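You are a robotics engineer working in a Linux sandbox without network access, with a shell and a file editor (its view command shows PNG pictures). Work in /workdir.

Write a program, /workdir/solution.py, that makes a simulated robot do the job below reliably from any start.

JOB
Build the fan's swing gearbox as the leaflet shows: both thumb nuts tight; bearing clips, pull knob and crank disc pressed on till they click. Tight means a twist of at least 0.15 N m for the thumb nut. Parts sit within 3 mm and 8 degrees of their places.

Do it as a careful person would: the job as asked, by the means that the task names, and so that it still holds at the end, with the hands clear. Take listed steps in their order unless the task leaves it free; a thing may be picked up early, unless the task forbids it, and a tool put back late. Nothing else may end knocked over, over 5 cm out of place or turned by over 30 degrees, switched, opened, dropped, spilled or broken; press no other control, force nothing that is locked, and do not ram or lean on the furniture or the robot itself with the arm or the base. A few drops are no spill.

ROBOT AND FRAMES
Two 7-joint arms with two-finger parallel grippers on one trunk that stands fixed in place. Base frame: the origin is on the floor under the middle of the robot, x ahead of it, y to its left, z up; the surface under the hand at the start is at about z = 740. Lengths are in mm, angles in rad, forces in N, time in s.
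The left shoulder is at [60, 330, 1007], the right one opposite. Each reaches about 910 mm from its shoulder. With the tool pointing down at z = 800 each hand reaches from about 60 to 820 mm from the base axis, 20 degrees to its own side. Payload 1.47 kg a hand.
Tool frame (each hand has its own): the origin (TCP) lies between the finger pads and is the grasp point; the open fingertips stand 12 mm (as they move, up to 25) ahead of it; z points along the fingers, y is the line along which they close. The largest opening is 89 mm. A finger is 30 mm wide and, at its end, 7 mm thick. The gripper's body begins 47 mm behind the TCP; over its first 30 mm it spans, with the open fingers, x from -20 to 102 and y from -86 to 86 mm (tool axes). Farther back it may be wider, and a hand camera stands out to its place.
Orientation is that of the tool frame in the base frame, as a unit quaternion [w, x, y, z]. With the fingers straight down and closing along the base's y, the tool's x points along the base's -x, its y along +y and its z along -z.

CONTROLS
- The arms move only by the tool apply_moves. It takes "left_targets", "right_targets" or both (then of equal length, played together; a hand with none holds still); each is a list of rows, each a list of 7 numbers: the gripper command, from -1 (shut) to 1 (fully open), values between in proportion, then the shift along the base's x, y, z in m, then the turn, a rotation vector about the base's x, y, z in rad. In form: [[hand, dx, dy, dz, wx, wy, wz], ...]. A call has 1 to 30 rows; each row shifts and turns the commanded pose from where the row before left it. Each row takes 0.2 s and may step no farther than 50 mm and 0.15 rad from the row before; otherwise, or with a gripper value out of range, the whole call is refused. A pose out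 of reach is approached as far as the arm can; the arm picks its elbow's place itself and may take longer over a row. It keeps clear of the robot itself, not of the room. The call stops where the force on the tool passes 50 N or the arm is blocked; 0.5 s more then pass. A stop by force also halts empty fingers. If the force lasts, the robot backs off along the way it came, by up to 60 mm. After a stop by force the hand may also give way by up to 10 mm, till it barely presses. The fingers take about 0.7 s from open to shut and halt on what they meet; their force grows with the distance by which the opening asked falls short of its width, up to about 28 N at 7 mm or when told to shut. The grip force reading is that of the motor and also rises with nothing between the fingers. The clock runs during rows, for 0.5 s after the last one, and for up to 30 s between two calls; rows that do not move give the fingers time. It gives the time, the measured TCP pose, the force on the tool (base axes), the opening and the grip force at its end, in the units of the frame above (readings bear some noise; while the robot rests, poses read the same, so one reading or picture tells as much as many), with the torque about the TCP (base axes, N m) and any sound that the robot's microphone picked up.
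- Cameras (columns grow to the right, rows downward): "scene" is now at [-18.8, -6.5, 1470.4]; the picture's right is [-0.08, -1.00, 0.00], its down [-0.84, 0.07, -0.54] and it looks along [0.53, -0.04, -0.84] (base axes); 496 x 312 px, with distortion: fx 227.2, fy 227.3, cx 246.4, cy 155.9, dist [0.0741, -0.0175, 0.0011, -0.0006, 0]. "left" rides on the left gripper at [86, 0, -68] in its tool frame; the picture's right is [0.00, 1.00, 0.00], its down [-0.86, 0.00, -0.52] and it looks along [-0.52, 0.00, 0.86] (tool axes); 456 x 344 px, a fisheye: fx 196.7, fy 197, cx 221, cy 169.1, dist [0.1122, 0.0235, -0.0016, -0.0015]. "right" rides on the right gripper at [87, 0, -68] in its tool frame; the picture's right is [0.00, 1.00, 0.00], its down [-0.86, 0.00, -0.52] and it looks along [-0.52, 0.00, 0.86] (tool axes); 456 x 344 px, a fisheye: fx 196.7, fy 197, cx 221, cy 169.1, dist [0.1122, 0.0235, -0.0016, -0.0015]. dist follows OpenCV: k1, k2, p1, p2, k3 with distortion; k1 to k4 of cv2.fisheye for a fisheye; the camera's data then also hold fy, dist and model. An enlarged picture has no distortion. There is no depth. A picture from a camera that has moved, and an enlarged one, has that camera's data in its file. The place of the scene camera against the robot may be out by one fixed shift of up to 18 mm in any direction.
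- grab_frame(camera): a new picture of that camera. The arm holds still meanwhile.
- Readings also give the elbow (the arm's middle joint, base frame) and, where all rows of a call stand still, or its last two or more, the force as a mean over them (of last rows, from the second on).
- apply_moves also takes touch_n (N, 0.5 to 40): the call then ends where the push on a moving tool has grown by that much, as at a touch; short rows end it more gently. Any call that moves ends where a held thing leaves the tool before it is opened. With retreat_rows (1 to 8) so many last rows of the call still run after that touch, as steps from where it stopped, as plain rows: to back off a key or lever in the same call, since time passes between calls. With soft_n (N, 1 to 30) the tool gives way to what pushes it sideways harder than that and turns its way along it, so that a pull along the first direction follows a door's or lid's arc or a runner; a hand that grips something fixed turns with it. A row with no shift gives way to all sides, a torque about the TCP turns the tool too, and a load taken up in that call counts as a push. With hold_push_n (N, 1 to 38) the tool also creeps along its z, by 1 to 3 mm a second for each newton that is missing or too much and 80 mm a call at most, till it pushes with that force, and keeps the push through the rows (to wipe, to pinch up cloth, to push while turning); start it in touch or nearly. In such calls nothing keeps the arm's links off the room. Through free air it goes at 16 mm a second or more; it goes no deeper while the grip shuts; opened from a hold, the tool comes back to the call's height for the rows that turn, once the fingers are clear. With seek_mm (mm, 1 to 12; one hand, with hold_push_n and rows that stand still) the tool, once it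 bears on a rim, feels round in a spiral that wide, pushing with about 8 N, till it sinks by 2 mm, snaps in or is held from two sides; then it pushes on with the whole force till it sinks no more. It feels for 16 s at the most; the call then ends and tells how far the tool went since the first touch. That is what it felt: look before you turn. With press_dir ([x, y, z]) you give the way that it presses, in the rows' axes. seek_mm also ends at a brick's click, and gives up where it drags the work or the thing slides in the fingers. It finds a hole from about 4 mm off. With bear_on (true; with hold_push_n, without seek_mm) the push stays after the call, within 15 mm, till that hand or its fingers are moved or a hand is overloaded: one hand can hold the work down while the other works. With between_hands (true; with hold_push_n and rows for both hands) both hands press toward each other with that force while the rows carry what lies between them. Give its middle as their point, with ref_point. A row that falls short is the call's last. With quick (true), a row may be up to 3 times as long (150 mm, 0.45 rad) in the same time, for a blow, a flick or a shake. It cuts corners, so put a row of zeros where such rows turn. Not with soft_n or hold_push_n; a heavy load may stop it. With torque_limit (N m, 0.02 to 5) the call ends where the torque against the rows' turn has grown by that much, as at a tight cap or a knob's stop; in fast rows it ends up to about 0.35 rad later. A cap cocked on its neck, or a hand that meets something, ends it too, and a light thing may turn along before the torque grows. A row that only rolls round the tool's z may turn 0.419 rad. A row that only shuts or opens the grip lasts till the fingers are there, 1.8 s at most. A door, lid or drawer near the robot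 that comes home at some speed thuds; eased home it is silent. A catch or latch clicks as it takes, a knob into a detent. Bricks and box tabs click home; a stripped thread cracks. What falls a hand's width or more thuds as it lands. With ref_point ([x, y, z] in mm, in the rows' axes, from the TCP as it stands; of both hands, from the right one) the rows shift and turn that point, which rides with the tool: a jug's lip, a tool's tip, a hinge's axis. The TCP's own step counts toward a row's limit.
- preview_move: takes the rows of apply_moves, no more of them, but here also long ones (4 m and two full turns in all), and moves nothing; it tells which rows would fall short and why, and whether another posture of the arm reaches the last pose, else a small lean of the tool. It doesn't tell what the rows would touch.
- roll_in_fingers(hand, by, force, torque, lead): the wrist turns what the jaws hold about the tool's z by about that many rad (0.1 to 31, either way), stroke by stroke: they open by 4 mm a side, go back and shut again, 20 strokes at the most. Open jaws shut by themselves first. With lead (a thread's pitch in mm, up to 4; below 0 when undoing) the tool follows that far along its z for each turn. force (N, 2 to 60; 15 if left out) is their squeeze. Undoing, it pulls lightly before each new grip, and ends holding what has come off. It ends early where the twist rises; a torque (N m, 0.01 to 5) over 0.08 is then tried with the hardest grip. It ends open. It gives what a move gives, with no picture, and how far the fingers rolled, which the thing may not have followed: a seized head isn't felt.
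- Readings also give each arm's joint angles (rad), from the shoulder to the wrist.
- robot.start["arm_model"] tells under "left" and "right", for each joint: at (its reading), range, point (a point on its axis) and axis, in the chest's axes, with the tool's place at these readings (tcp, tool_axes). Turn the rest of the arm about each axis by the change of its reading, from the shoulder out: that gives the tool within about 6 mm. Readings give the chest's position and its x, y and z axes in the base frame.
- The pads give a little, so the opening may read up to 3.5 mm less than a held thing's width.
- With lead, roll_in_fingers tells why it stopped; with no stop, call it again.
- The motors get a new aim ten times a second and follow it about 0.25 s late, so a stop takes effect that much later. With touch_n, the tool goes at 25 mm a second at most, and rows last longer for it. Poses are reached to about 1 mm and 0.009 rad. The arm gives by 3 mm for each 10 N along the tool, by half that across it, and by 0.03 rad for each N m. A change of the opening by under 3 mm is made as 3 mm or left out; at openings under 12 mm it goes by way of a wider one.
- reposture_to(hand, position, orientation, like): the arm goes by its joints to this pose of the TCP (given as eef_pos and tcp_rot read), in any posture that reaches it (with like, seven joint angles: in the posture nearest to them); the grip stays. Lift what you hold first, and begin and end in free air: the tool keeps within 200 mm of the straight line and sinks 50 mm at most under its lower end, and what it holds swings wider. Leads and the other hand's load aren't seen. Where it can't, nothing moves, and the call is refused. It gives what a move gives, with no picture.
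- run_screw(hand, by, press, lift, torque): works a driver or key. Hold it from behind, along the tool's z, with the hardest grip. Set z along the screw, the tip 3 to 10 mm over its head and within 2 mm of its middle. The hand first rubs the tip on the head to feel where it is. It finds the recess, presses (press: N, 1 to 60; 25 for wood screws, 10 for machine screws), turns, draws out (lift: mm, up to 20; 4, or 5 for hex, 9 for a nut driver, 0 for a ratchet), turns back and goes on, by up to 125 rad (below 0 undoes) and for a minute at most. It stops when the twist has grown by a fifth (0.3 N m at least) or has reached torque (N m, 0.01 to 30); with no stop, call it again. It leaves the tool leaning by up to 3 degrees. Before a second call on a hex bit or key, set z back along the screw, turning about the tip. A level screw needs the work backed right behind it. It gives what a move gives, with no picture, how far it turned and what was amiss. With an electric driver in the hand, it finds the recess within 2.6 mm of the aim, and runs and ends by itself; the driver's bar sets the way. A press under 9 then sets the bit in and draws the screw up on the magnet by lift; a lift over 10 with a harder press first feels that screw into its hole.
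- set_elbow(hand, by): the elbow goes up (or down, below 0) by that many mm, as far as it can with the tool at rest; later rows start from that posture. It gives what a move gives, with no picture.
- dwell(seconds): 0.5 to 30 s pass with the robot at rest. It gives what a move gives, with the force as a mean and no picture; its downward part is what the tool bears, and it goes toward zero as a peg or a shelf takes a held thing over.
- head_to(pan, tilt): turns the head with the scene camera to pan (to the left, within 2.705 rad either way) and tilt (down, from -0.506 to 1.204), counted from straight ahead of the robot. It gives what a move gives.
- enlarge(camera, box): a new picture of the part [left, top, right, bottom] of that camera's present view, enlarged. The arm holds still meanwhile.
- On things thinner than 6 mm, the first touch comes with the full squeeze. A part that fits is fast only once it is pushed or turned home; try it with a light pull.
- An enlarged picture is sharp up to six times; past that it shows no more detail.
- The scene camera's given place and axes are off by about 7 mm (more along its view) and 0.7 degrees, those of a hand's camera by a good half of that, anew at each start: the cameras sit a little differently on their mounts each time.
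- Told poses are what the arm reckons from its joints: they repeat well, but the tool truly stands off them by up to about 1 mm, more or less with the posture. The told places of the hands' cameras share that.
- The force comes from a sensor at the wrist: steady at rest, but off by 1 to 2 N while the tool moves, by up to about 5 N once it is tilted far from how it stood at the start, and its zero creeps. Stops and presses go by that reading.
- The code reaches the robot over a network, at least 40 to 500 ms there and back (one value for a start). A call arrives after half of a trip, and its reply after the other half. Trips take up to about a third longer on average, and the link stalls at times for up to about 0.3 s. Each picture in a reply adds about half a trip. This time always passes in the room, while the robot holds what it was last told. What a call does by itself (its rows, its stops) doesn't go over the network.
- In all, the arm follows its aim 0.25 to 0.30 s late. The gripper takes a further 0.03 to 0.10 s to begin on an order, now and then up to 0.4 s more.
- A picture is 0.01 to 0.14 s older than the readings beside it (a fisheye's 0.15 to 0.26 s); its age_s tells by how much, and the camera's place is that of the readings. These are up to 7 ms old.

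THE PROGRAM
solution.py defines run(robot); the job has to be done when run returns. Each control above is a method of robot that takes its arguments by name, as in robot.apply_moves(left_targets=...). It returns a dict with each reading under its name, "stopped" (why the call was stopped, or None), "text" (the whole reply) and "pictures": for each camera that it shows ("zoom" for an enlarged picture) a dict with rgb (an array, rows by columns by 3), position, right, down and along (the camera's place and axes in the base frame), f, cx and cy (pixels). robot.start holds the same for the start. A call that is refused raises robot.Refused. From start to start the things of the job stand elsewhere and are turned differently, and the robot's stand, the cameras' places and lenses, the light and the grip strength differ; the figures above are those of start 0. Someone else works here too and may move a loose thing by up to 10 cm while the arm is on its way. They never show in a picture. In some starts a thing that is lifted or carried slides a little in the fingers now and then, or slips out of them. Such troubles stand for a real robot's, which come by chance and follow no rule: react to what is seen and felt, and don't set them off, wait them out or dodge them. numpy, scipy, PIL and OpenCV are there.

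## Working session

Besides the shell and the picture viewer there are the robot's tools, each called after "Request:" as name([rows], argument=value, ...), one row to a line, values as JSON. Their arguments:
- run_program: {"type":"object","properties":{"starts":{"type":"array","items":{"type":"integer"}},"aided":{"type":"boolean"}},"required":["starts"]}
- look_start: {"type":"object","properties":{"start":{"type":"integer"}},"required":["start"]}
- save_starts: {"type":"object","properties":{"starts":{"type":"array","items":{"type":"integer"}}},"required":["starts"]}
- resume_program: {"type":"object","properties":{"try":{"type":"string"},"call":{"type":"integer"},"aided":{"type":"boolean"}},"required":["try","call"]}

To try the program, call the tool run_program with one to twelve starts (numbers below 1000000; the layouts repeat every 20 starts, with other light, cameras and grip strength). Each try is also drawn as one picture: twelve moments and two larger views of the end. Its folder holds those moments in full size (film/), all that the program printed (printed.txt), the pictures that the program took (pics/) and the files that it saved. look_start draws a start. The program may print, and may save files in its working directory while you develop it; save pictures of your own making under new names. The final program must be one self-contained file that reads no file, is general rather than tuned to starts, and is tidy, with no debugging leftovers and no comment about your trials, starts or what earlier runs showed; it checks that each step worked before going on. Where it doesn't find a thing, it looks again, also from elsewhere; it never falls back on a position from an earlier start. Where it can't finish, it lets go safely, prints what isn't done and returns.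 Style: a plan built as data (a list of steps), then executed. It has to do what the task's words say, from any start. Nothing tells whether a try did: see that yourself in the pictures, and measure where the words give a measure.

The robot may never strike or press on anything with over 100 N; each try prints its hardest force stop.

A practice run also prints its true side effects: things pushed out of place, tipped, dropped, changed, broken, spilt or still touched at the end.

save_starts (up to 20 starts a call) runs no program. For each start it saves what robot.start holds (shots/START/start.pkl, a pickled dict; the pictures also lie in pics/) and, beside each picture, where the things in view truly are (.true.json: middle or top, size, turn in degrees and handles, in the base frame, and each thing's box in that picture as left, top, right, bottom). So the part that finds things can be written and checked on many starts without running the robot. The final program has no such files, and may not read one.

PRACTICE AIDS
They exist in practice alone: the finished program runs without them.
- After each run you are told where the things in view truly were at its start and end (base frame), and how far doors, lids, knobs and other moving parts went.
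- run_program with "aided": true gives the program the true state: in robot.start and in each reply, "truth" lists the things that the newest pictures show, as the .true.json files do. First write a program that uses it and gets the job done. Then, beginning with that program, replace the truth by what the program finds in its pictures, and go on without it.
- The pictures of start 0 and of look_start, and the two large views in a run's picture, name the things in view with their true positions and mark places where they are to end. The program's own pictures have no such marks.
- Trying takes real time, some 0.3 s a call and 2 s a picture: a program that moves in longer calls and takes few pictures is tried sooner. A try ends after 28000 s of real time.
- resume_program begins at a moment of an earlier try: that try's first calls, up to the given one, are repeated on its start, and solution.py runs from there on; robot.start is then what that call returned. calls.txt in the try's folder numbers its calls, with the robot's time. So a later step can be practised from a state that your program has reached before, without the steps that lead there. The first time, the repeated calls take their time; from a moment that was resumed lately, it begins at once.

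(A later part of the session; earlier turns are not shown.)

View /workdir/pics/m.png

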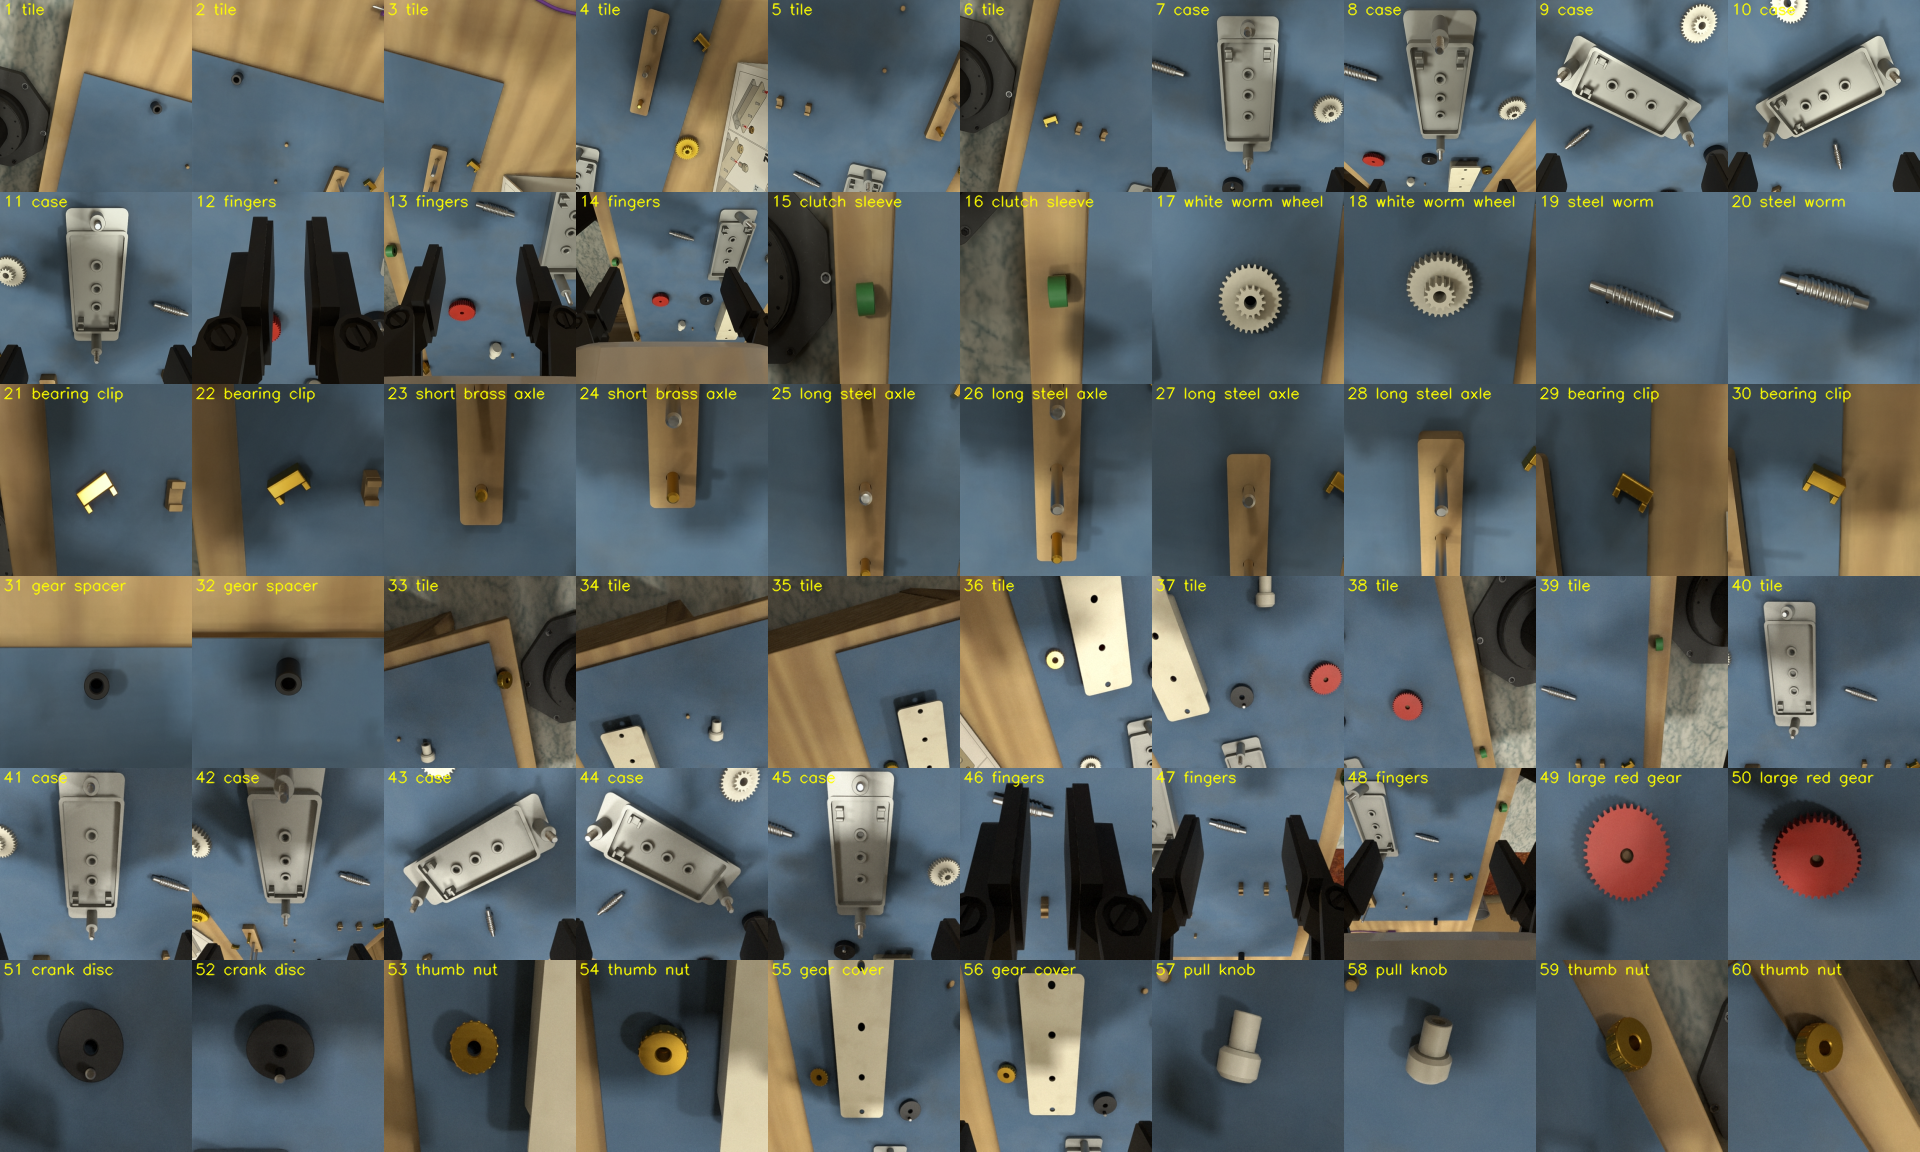

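```bash
cd /workdir && ls && wc -l src/* dev/*.py
```

```text
dev
pics
runs
shots
solution.py
src
start0
   96 src/a_base.py
   48 src/b_kin.py
  136 src/c_shape.py
  131 src/d_parts.py
   59 src/f_hand.py
   72 dev/b_kin_old.py
   58 dev/collect.py
   23 dev/e1.py
   14 dev/e2.py
   13 dev/e3.py
   14 dev/e4.py
   10 dev/e5.py
   32 dev/e6.py
  103 dev/fit0.py
   30 dev/m_case.py
   22 dev/m_case2.py
   19 dev/m_case3.py
   40 dev/m_fing.py
   21 dev/m_left.py
   31 dev/m_parts.py
   18 dev/m_parts2.py
   13 dev/meas.py
   13 dev/mont.py
    5 dev/t.py
   46 dev/x0.py
   35 dev/x1.py
 1102 total
```

```bash
cd /workdir && cat src/a_base.py src/b_kin.py src/c_shape.py
```

```text
"""Builds the fan's swing gearbox as its leaflet shows.

The job is the list PLAN at the end of this file. For each step the part is found with the
hand cameras, stood upright if need be, gripped, measured in the fingers, put in its seat by
touch, and checked. Lengths are in mm, forces in N, angles in rad; poses are 4 x 4 matrices.
"""
import itertools
from dataclasses import dataclass, field
from functools import lru_cache

import cv2
import numpy as np
from scipy.spatial.transform import Rotation

DEG = np.pi / 180
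X, Y, Z = np.eye(3)


class Setback(Exception):
    """One attempt at a step went wrong; the step may be tried again."""


class CannotFinish(Exception):
    """The job cannot go on."""


# ---------------------------------------------------------------- geometry

def turn(vector):
    """The pose that only turns, by a rotation vector."""
    pose = np.eye(4)
    pose[:3, :3] = cv2.Rodrigues(np.asarray(vector, float))[0]
    return pose


def shift(vector):
    """The pose that only shifts."""
    pose = np.eye(4)
    pose[:3, 3] = vector
    return pose


def inverse(pose):
    back = np.eye(4)
    back[:3, :3] = pose[:3, :3].T
    back[:3, 3] = -pose[:3, 3] @ pose[:3, :3]
    return back


def carry(pose, points):
    """Points of a pose's own frame, in the frame that the pose is given in."""
    return np.asarray(points, float) @ pose[:3, :3].T + pose[:3, 3]


def rotvec(pose):
    return Rotation.from_matrix(pose[:3, :3]).as_rotvec()


def norm(vectors):
    return np.sqrt(np.square(vectors).sum(-1))


def unit(vectors):
    return vectors / (norm(vectors)[..., None] + 1e-12)


def wrap(angle):
    return (angle + np.pi) % (2 * np.pi) - np.pi


def heading(vector):
    return np.arctan2(vector[1], vector[0])


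def angle_between(a, b):
    return np.arctan2(norm(np.cross(a, b)), np.dot(a, b))


def swing(a, b):
    """The smallest turn that brings direction a to direction b."""
    axis = np.cross(a, b)
    if norm(axis) < 1e-6:
        axis = np.cross(a, np.eye(3)[np.argmin(np.abs(a))])
    return turn(unit(axis) * angle_between(a, b))


def with_point_at(pose, point, place):
    """The pose shifted so that a point of its own frame comes to a place."""
    return shift(np.asarray(place, float) - carry(pose, point)) @ pose


def attitude(yaw, tilt=0.0):
    """The tool pointing down. At yaw 0 its camera is on the robot's side; tilt raises the camera."""
    return turn(Z * yaw) @ turn(Y * (np.pi + tilt))


# ---------------------------------------------------------------- the arms' reach
# Written for the right arm; the left one is its mirror image.

SHOULDER = np.array([60.0, -330.0, 1007.0])
UPPER_ARM = np.array([52.5, 0.0, 293.0])
FOREARM = np.array([-77.5, 0.0, 342.5])
WRIST_TO_TOOL = np.array([-76.0, 0.0, 247.0])
MIRROR = {"right": np.eye(4), "left": np.diag([1.0, -1.0, 1.0, 1.0])}


def about(axis, angles):
    """One rotation matrix for each angle, about axis 1 (y) or 2 (z)."""
    a, b = (axis + 1) % 3, (axis + 2) % 3
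    out = np.zeros((len(angles), 3, 3))
    out[:, axis, axis] = 1
    out[:, a, a] = out[:, b, b] = np.cos(angles)
    out[:, b, a] = np.sin(angles)
    out[:, a, b] = -np.sin(angles)
    return out


def posture(side, pose):
    """The strain of the easiest posture for a tool pose (inf out of reach), and its last joint's angle."""
    pose = MIRROR[side] @ pose @ MIRROR[side]
    q7 = np.tile(np.linspace(-2.9, 2.9, 150), 2)
    flipped = np.arange(300) >= 150
    hand = pose[:3, :3] @ about(2, np.pi - q7)
    reach = pose[:3, 3] - hand @ WRIST_TO_TOOL - SHOULDER
    a, b = norm(UPPER_ARM), norm(FOREARM)
    bend = (norm(reach) ** 2 - a * a - b * b) / (2 * a * b)
    q4 = np.arccos(np.clip(bend, -1, 1)) + angle_between(UPPER_ARM, FOREARM)
    back4 = -(about(1, -q4) @ UPPER_ARM + FOREARM)
    back6 = -np.einsum("nij,ni->nj", hand, reach)
    sine = -back6[:, 1] / back4[:, 0]
    q5 = np.arcsin(np.clip(sine, -1, 1))
    q5 = wrap(np.where(flipped, np.pi - q5, q5))
    q6 = wrap(np.arctan2(np.cos(q5) * back4[:, 0], back4[:, 2]) - np.arctan2(back6[:, 0], back6[:, 2]))
    elbow = hand @ about(1, -q6) @ about(2, -q5) @ about(1, -q4) @ UPPER_ARM
    outward = unit(np.cross(reach, Z))
    swivel = np.arctan2((elbow * outward).sum(1), (elbow * np.cross(outward, unit(reach))).sum(1))
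    slack = np.c_[q4 - 0.55, 3.159 - q4, q6 + 1.658, 3.054 - np.abs(q7)]
    strain = 2 * swivel ** 2 + 0.15 * q5 ** 2 + 8 * np.square(np.maximum(0.45 - slack, 0)).sum(1)
    valid = ((np.abs(bend) < 1) & (np.abs(sine) < 1) & (slack.min(1) > 0.08)
             & (np.abs(swivel) < 0.8) & (np.abs(q5) < 2.0))
    strain = np.where(valid, strain, np.inf)
    return strain.min(), q7[strain.argmin()]


# ---------------------------------------------------------------- solid shapes

class Lathe:
    """A solid of revolution about its z axis; outer and bore are lists of (z, radius)."""

    def __init__(self, outer, bore=(), pose=np.eye(4), samples=48):
        self.outer = np.array(outer, float)
        self.bore = np.array(bore, float).reshape(-1, 2)
        self.pose = pose
        angles = np.arange(samples) * 2 * np.pi / samples
        self.ring = np.c_[np.cos(angles), np.sin(angles), 0 * angles]

    def distance(self, points):
        """Roughly the signed distance of points from the surface."""
        radius, z = np.hypot(points[..., 0], points[..., 1]), points[..., 2]
        nearest = np.inf
        for (z0, r0), (z1, r1) in zip(self.outer, self.outer[1:]):
            if z1 > z0:
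                wall = r0 + (r1 - r0) * np.clip((z - z0) / (z1 - z0), 0, 1)
                nearest = np.minimum(nearest, corner_distance(radius - wall, np.maximum(z0 - z, z - z1)))
        if len(self.bore):
            nearest = np.maximum(nearest, np.interp(z, *self.bore.T, left=-9, right=-9) - radius)
        return nearest

    def edges(self, eye):
        """Points and directions of the rims, and of the outline as seen from the eye."""
        rims = np.r_[self.outer, self.bore]
        points = [self.ring * r + Z * z for z, r in rims]
        tangents = [self.ring[:, [1, 0, 2]] * [-1, 1, 0]] * len(rims)
        for (z0, r0), (z1, r1) in zip(self.outer, self.outer[1:]):
            if z1 - z0 < 2.2:
                continue
            along = np.linspace(0, 1, 3 + int((z1 - z0) / 1.43))[1:-1, None]
            cosine = (r0 + (r1 - r0) * (eye[2] - z0) / (z1 - z0)) / (norm(eye[:2]) + 1e-9)
            for sign in (-1, 1) if abs(cosine) < 1 else ():
                angle = heading(eye) + sign * np.arccos(cosine)
                out = np.array([np.cos(angle), np.sin(angle), 0])
                line = out * (r1 - r0) + Z * (z1 - z0)
                points.append(out * r0 + Z * z0 + along * line)
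                tangents.append(unit(line) + 0 * along)
        return np.vstack(points), np.vstack(tangents)

    def hulls(self):
        rims = [self.ring[::2] * r + Z * z for z, r in self.outer]
        return [np.r_[a, b] for a, b in zip(rims, rims[1:]) if b[0, 2] > a[0, 2]]


class Slab:
    """A box between the given x, y and z limits; its edges along z may be rounded, and it may be a mere wall."""

    def __init__(self, xs, ys, zs, corner=0.0, wall=None, pose=np.eye(4), samples=8):
        limits = np.array([xs, ys, zs], float)
        self.middle = limits.mean(1)
        self.half = np.ptp(limits, axis=1) / 2
        self.corner = corner
        self.wall = wall
        self.pose = pose
        self.along = np.linspace(-1, 1, samples + 2)[1:-1, None]
        self.quadrants = np.array([[1, 1, 0], [-1, 1, 0], [-1, -1, 0], [1, -1, 0]])
        self.centres = self.middle + self.quadrants * (self.half - corner)
        points, tangents = [], []
        for radius in (corner, corner - wall) if wall else (corner,):
            for k, (a, b) in enumerate(zip(np.roll(self.centres, 1, 0), self.centres)):
                angles = (k + np.array([0, 0.25, 0.5, 0.75])) * np.pi / 2
                out = np.c_[np.cos(angles), np.sin(angles), 0 * angles]
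                way = out[:, [1, 0, 2]] * [-1, 1, 0]
                arc = slice(1, 4 if corner else 1)
                points += [(a + b + self.along * (b - a)) / 2 + radius * out[0], b + radius * out[arc]]
                tangents += [way[0] + 0 * self.along, way[arc]]
        rise = Z * self.half[2]
        self.rims = np.vstack([np.vstack(points) - rise, np.vstack(points) + rise])
        self.rim_tangents = np.vstack(tangents * 2)

    def distance(self, points):
        q = np.abs(points - self.middle) - self.half
        side = corner_distance(q[..., 0] + self.corner, q[..., 1] + self.corner) - self.corner
        return corner_distance(np.maximum(side, -side - self.wall) if self.wall else side, q[..., 2])

    def edges(self, eye):
        feet = []
        for centre, quadrant in zip(self.centres, self.quadrants):
            across = unit(np.array([centre[1] - eye[1], eye[0] - centre[0], 0]))
            if not self.corner or np.prod((across * quadrant)[:2]) >= 0:
                feet.append(centre + self.corner * np.abs(across) * quadrant)
        lines = [foot + self.along * Z * self.half[2] for foot in feet]
        return np.vstack([self.rims] + lines), np.vstack([self.rim_tangents] + [Z + 0 * line for line in lines])

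    def hulls(self):
        rise = Z * self.half[2]
        return [np.r_[self.rims, self.centres - rise, self.centres + rise]]


def corner_distance(a, b):
    """The signed distance from a solid bounded by two square faces, from those to the faces."""
    return np.hypot(np.maximum(a, 0), np.maximum(b, 0)) + np.minimum(np.maximum(a, b), 0)


class Shape:
    """A union of solids."""

    RAY_STEPS = np.r_[np.arange(0.4, 4, 0.6), np.arange(4, 50, 1.7)]

    def __init__(self, *solids):
        self.solids = solids
        self.hulls = [carry(s.pose, hull) for s in solids for hull in s.hulls()]
        self.points = np.vstack(self.hulls)
        self.middle = (self.points.min(0) + self.points.max(0)) / 2
        self.reach = norm(self.points - self.middle).max()
        self.bounds = []
        for solid in solids:
            points = carry(solid.pose, np.vstack(solid.hulls()))
            self.bounds.append(((points.min(0) + points.max(0)) / 2, np.ptp(points, axis=0) / 2))

    def distance(self, points, limit):
        """The signed distance of points from the shape, counted no further than the limit."""
        nearest = np.full(points.shape[:-1], float(limit))
        for solid, (middle, half) in zip(self.solids, self.bounds):
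            near = (np.abs(points - middle) < half + limit).all(-1)
            if near.any():
                nearest[near] = np.minimum(nearest[near], solid.distance(carry(inverse(solid.pose), points[near])))
        return nearest

    def edges(self, eye):
        found = [(s.pose, *s.edges(carry(inverse(s.pose), eye))) for s in self.solids]
        return (np.vstack([carry(pose, points) for pose, points, _ in found]),
                np.vstack([tangents @ pose[:3, :3].T for pose, _, tangents in found]))

    def hides(self, points, eye):
        """Which of the points the shape hides from the eye."""
        rays = unit(eye - points)
        entry = np.maximum(((self.middle - points) * rays).sum(1) - min(self.reach, 25), 0)
        entry[norm(points - self.middle) < self.reach + 1] = 0
        probes = points[:, None] + rays[:, None] * (entry[:, None] + self.RAY_STEPS)[..., None]
        return (self.distance(probes, 0) < -0.06).any(1)
```

```bash
cd /workdir && cat src/d_parts.py src/f_hand.py dev/collect.py dev/mont.py
```

```text
# ---------------------------------------------------------------- the parts, the bench and the gripper

TABLE_Z = 740.0
BOARD_Z = 748.0
BOARD_HALF = np.array([175.0, 390.0])
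FULL_OPENING = 88.8

# Places along the case, from its middle; the worm's end is the negative one.
WORM_X, CLUTCH_X, IDLER_X, CRANK_X, STUD_X = -46.43, -25.44, -1.68, 25.35, 70.95
BEARING_Y = 19.0


@dataclass(eq=False)
class Grip:
    """Where a part is pinched: across its y axis after a spin about z, on a patch of its side."""
    width: float
    zs: tuple
    half_x: float = 0.0
    spin: float = 0.0


@dataclass(eq=False)
class Kind:
    """A kind of part. Its z axis points up once it is fitted; ups are the axes that can point up at rest."""
    name: str
    colour: str
    shape: Shape
    grips: list = ()
    ups: tuple = (Z,)
    round_about: np.ndarray = None
    same_reversed: bool = True
    same_inverted: bool = False
    number: int = 1


def bore(height):
    return [(0, 3.85), (0.6, 3.2), (height - 0.6, 3.2), (height, 3.85)]


def stepped(*steps):
    """The outline of stacked cylinders, each given as (top, radius)."""
    feet = [0] + [top for top, _ in steps]
    return [point for foot, (top, radius) in zip(feet, steps) for point in ((foot, radius), (top, radius))]


def gear(*steps):
    return Shape(Lathe(stepped(*steps), [(0, 3.2), (steps[-1][0], 3.2)]))


def axle(length):
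    return Shape(Lathe([(0, 2), (1, 3), (length - 1, 3), (length, 2)], samples=16))


def mirrored(outline):
    return [(-z, radius) for z, radius in outline[::-1]] + outline


CASE = Kind("gear case", "grey", Shape(
    Slab((-80, 80), (-29.55, 29.55), (0, 6.1), 6, samples=16),
    Slab((-61, 61), (-29.55, 29.55), (6.1, 14), 6, wall=3.15, samples=16),
    *[Lathe([(6.1, 6.45), (36.7, 6.45), (36.7, 2.96), (52, 2.96), (53, 1.8)], pose=shift(X * x), samples=20)
      for x in (-STUD_X, STUD_X)],
    *[Lathe([(6.1, 6.3), (9.67, 6.3)], [(6.1, 3.2), (9, 3.2), (9.67, 3.9)], shift(X * x), 12)
      for x in (CLUTCH_X, IDLER_X, CRANK_X)],
    *[Slab((a * 3.48, a * 5.85), (b * 15.6, b * 22.4), (6.1, 18.75), pose=shift(X * WORM_X), samples=2)
      for a in (-1, 1) for b in (-1, 1)]), same_reversed=False)
WORM = Kind("steel worm", "steel", Shape(Lathe(
    mirrored([(11.5, 5), (11.5, 4.1), (14, 4.1), (14, 3), (22.9, 3), (23.5, 2.4)]), pose=turn(X * 90 * DEG), samples=20)),
    [Grip(47, (-2, 2), 2)], round_about=Y)
CLIP = Kind("bearing clip", "brass", Shape(
    Slab((-4.5, 4.5), (-9.3, 9.3), (4.5, 11.8)),
    *[Slab((-4.5, 4.5), (a * 6.4, a * 9.3), (0, 4.5), samples=3) for a in (-1, 1)]),
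    [Grip(18.6, (2, 11.8), 4.5), Grip(9, (4.5, 11.8), 6, 90 * DEG)], (Z, X, -Z, Y), number=2)
STEEL_AXLE = Kind("long steel axle", "steel", axle(54), [Grip(6, (36, 53))], (Z, X), Z, same_inverted=True, number=2)
BRASS_AXLE = Kind("short brass axle", "brass", axle(34), [Grip(6, (20, 33))], (Z, X), Z, same_inverted=True)
WHEEL = Kind("white worm wheel", "white", gear((8, 15.6), (17, 7.2)), [Grip(31.2, (0, 8))], (Z, X, -Z), Z)
DOUBLE_GEAR = Kind("yellow double gear", "yellow", gear((8.8, 6.5), (15.8, 16.6), (23.8, 7.2)),
                   [Grip(33.2, (8.8, 15.8))], (Z, X, -Z), Z)
SPACER = Kind("gear spacer", "black", Shape(Lathe(stepped((16.8, 6.5)), bore(16.8))),
              [Grip(13, (6, 16.8))], (Z, X), Z, same_inverted=True)
RED_GEAR = Kind("large red gear", "red", gear((8, 19.5)), [Grip(39.2, (0, 8))], (Z, X), Z, same_inverted=True)
SLEEVE = Kind("clutch sleeve", "green", Shape(Lathe(stepped((9, 8)), bore(9))),
              [Grip(16, (0, 9))], (Z, X), Z, same_inverted=True)
COVER = Kind("gear cover", "white", Shape(
    Slab((-80, 80), (-29.5, 29.5), (22.7, 26.7), 6, samples=20),
    Slab((-61, 61), (-29.5, 29.5), (0, 24), 6, wall=3, samples=12),
    *[Lathe([(26.69, r), (26.7, r)], pose=shift(X * x), samples=12)
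      for x, r in ((-STUD_X, 3.35), (CLUTCH_X, 3.6), (CRANK_X, 3.6), (STUD_X, 3.35))]),
    [Grip(59, (10, 26.7), 10)], (Z, -Z))
NUT = Kind("thumb nut", "brass", Shape(Lathe(stepped((3.8, 6.5), (12.8, 10.65)), bore(12.8))),
           [Grip(22, (3.8, 12.8))], (Z, X, -Z), Z, number=2)
KNOB = Kind("pull knob", "white", Shape(Lathe(
    [(0, 6.5), (15.3, 6.5), (15.3, 8.5), (17.4, 10.5), (26.4, 10.5), (28.9, 8)], [(0, 3.85), (0.6, 3.2), (15, 3.2)])),
    [Grip(21, (17.4, 26.4))], (Z, X, -Z), Z)
CRANK = Kind("crank disc", "black", Shape(
    Lathe(stepped((9.8, 16)), bore(9.8)), Lathe([(9.8, 2.5), (17, 2.5), (17.8, 1.7)], pose=shift(X * 11), samples=20)),
    [Grip(32, (0, 9.8))], (Z, X, Y, -X, -Y, -Z), same_reversed=False)
KINDS = [CASE, COVER, RED_GEAR, DOUBLE_GEAR, WHEEL, CRANK, KNOB, NUT, SLEEVE, CLIP, SPACER, WORM, STEEL_AXLE, BRASS_AXLE]


def tip_reach(opening):
    """How far the fingertips stand ahead of the TCP; the fingers swing on an arc."""
    return np.sqrt(55 ** 2 - (opening / 2 - 8.93) ** 2) - 30.04


@lru_cache(maxsize=200)
def finger_shape(opening):
    gap, tip = opening / 2, tip_reach(opening)
    layers = [(14.6, 1.15, 0, 1.82, 4), (15.8, 0, 1.82, 6.93, 4.9), (8, 8.3, 6.93, 13.1, 0)]
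    return Shape(*[Slab((-half, half), (tip - 39, tip - back), (side * (gap + inner), side * (gap + outer)),
                        corner, pose=turn(X * 90 * DEG), samples=12)
                   for half, back, inner, outer, corner in layers for side in (-1, 1)])


@lru_cache(maxsize=200)
def hand_balls(opening):
    """The hand and wrist as rows of x, y, z and radius in the tool frame; the fingers are points."""
    gap, tip = opening / 2, tip_reach(opening)
    rim = [(x, 0) for x in (1.8, 5.4, 8.4, 10.9)] + [(13.4, 0.65), (15.15, 2.45)]
    rim += [(15.8, back) for back in (4.9, 9, 13, 18, 23, 28, 33, 39)]
    quarter = [(x, gap + out, tip - back, 0) for x, back in rim for out in (0.5, 3.7, 6.93)]
    quarter += [(x, gap + out, tip - back, 0) for x in (2.7, 8)
                for out, back in ((10, 4.2), (13.1, 8.3), (13.1, 14), (13.1, 20), (13.1, 26), (13.1, 32))]
    quarter += [(8, gap + 10, tip - 45, 9), (8, gap + 22, tip - 56, 9), (8, gap + 33, -40, 10), (8, gap + 42, -48, 10),
                (2, 10, -64, 22), (2, 32, -64, 22), (2, 30, -88, 24)]
    balls = [(a * x, b * y, z, r) for x, y, z, r in quarter for a in (-1, 1) for b in (-1, 1)]
    balls += [(0, 0, z, 40) for z in range(-120, -290, -30)]
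    balls += [(-38, 0, -98, 24), (0, -45, -162, 14), (90, 0, -82, 21), (65, 0, -102, 15), (48, 0, -115, 15)]
    return np.array(balls, float)


# ---------------------------------------------------------------- one arm and its hand

def yaw_of(pose):
    return heading(np.cross(pose[:3, 1], Z))


def line(start, end, stride, sweep=None):
    """Poses from start (left out) to end, in a straight line; sweep is the turn about the vertical."""
    if sweep is None:
        sweep = wrap(yaw_of(end) - yaw_of(start))
    lean = rotvec(inverse(start) @ turn(-Z * sweep) @ end)
    way = end[:3, 3] - start[:3, 3]
    count = 1 + int(max(norm(way) / stride, (abs(sweep) + norm(lean)) / 0.145))
    return [with_point_at(turn(Z * sweep * s) @ start @ turn(lean * s), 0 * X, start[:3, 3] + way * s)
            for s in np.arange(1, count + 1) / count]


class Hand:
    """Moves one hand and keeps its latest readings."""

    def __init__(self, robot, side):
        self.robot = robot
        self.side = side
        self.shoulder = carry(MIRROR[side], SHOULDER)
        self.sounds = []
        self.note(robot.start)
        self.aim = self.pose
        self.grip = self.opening

    def note(self, reply):
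        def reading(name):
            return np.array(reply[f"{self.side}_{name}"], float)
        self.pose = shift(reading("eef_pos")) @ turn(Rotation.from_quat(np.roll(reading("tcp_rot"), -1)).as_rotvec())
        self.opening = float(reading("opening"))
        self.force = reading("ft_force")
        self.torque = reading("ft_torque")
        self.joints = reading("joint angles")
        self.sounds += [row for row in reply["text"].splitlines() if row.startswith("heard")]
        return reply

    def follow(self, path, **options):
        """Moves through the poses, one row each. Returns why it was stopped, or None."""
        for first in range(0, len(path), 30):
            poses = [self.aim] + path[first:first + 30]
            grip = np.clip(2 * self.grip / FULL_OPENING - 1, -1, 1)
            rows = [np.r_[grip, (b[:3, 3] - a[:3, 3]) / 1000, rotvec(b @ inverse(a))].tolist()
                    for a, b in zip(poses, poses[1:])]
            reply = self.note(self.robot.apply_moves(**{f"{self.side}_targets": rows}, **options))
            self.aim = poses[-1]
            if reply["stopped"]:
                self.aim = self.pose
                return reply["stopped"]
        return None

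    def sweep_to(self, goal):
        """The turn about the vertical that leads to the goal without winding up the wrist."""
        swing_round = wrap(heading(goal[:3, 3] - self.shoulder) - heading(self.pose[:3, 3] - self.shoulder))
        likely = swing_round + MIRROR[self.side][1, 1] * (self.joints[6] - posture(self.side, goal)[1])
        return likely + wrap(yaw_of(goal) - yaw_of(self.aim) - likely)


import pickle
OUT=open('out.txt','w')
def say(*a): print(*a,file=OUT,flush=True)
np.set_printoptions(precision=2,suppress=True,linewidth=200)
MOUNT=shift([87,0,-67.5])@turn(-Y*31.125*DEG)@turn(Z*90*DEG)
LOG=[]; TRUTH={}
def shoot(h,P,size,tag):
    c=h.robot.start['pictures'][h.side]; v=carry(inverse(h.pose@MOUNT),P); m=v[:2]/v[2]; half=size/2/v[2]
    K=np.array([[c['f'],0,c['cx']],[0,c['fy'],c['cy']],[0,0,1]])
    uv=cv2.fisheye.distortPoints((m+half*np.array([[-1,0],[0,-1],[1,0],[0,1.]]))[None],K,np.array(c['dist'],float))[0]
    box=np.clip([uv[0,0],uv[1,1],uv[2,0],uv[3,1]],0,[456,344]*2).tolist()
    r=h.robot.enlarge(camera=h.side,box=box); pic=r['pictures']['zoom']
    LOG.append(dict(tag=tag,hand=h.side,pic=pic,pose=h.pose,opening=h.opening,grip=h.grip,truth=r.get('truth'),box=box,P=np.array(P),want=(m,half)))
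    return r.get('truth') or []
def run(robot):
  try:
    H={s:Hand(robot,s) for s in ('left','right')}
    def go(h,g): 
        h.follow(line(h.aim,g,45,h.sweep_to(g))+[g])
        if norm(h.pose[:3,3]-g[:3,3])>3: say('short',g[:3,3],h.pose[:3,3],h.joints); h.aim=h.pose
    for s,h in H.items():
        h.park=shift(carry(MIRROR[s],[380,-560,1020]))@attitude(MIRROR[s][1,1]*1.2); go(h,h.park)
    r=robot.grab_frame(camera='scene'); LOG.append(dict(tag='scene',pic=r['pictures']['scene'],truth=r['truth'],start={k:v for k,v in robot.start.items()}))
    things=list(r['truth']); red=[t for t in things+robot.start['truth'] if 'red gear' in t['name']][0]
    case=np.array([red['centre'][0]+135,red['centre'][1]+145,748.]); board=case-X*35
    def vantage(h,P,height,ahead,yaws=np.arange(24)*15*DEG):
        best=(np.inf,None)
        for yaw in yaws:
            gs=[with_point_at(attitude(yaw),[87-a,0,height-67.5],P) for a in ahead]; cost=0.15*abs(h.sweep_to(gs[0]))
            for g in gs:
                B=hand_balls(88.8); W=carry(g,B[:,:3]); cost+=posture(h.side,g)[0]+100*((W[:,0]+B[:,3]-(W[:,2]-740)*.3).max()>board[0]+215)
            best=min(best,(cost,gs),key=lambda a:a[0])
        return best[1] if best[0]<50 else []
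    for s,h in H.items():
        sg=MIRROR[s][1,1]
        for k,y in enumerate((-360,-180,0) if sg>0 else (360,180)):
            for x in (-150,0,150)[::(-1)**k]:
                P=board+[x,y,0]
                for g in vantage(h,P,330,[100]):
                    go(h,g)
                    for t in shoot(h,P,240,'tile'):
                        if not any(u['name']==t['name'] and norm(np.subtract(u['centre'],t['centre']))<20 for u in things): things.append(t)
        for yaw,tilt,H_,dx in ((90,0,130,0),(90,-25,110,0),(150,0,110,0),(-150,0,110,0),(-90,0,110,0)):
            go(h,shift(case+Z*(H_+20))@attitude(sg*yaw*DEG,tilt*DEG)); shoot(h,case+Z*15,190,'case')
        go(h,shift(case+[-110,-sg*60,140])@attitude(sg*90*DEG))
        for o in (12,45,88.8):
            h.grip=o; h.follow([h.aim]*2); shoot(h,carry(h.pose,[0,0,8]),o+45,'fingers')
        done=[]
        for t in sorted(things,key=lambda t:-t['centre'][1]*sg):
            P=np.array(t['centre'])
            if t['name'] not in [k.name for k in KINDS[1:]] or (P[1]-0.01)*sg>0: continue
            big='cover' in t['name']; size=210 if big else 90
            for g in vantage(h,P,210 if big else 170,[15,87]):
                go(h,g); T=[u for u in shoot(h,P,size,t['name']) if u['name']==t['name']]
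        go(h,shift(Z*60)@h.aim); go(h,h.park)
  finally: pickle.dump(LOG,open('log.pkl','wb'))
import sys,pickle,numpy as np,cv2
def mont(ims,out,cols=4,tags=None,scale=1):
    ims=[cv2.resize(i,None,fx=scale,fy=scale,interpolation=cv2.INTER_CUBIC if scale>1 else cv2.INTER_AREA) if scale!=1 else i for i in ims]
    h=max(i.shape[0] for i in ims); w=max(i.shape[1] for i in ims); rows=-(-len(ims)//cols)
    W=np.zeros((rows*h,cols*w,3),np.uint8)
    for k,i in enumerate(ims):
        y,x=(k//cols)*h,(k%cols)*w; W[y:y+i.shape[0],x:x+i.shape[1]]=i
        if tags: cv2.putText(W,str(tags[k]),(x+3,y+14),0,0.5,(255,255,0),1,cv2.LINE_AA)
    cv2.imwrite(out,W[...,::-1])
if __name__=='__main__':
    L=pickle.load(open(sys.argv[1],'rb')); idx=eval(sys.argv[2]); cols=int(sys.argv[3]); sc=float(sys.argv[4]) if len(sys.argv)>4 else 1
    idx=[i for i in idx if i<len(L)]
    mont([L[i]['pic']['rgb'] for i in idx],'/workdir/pics/m.png',cols,[f"{i} {L[i]['tag']}" for i in idx],sc)
```

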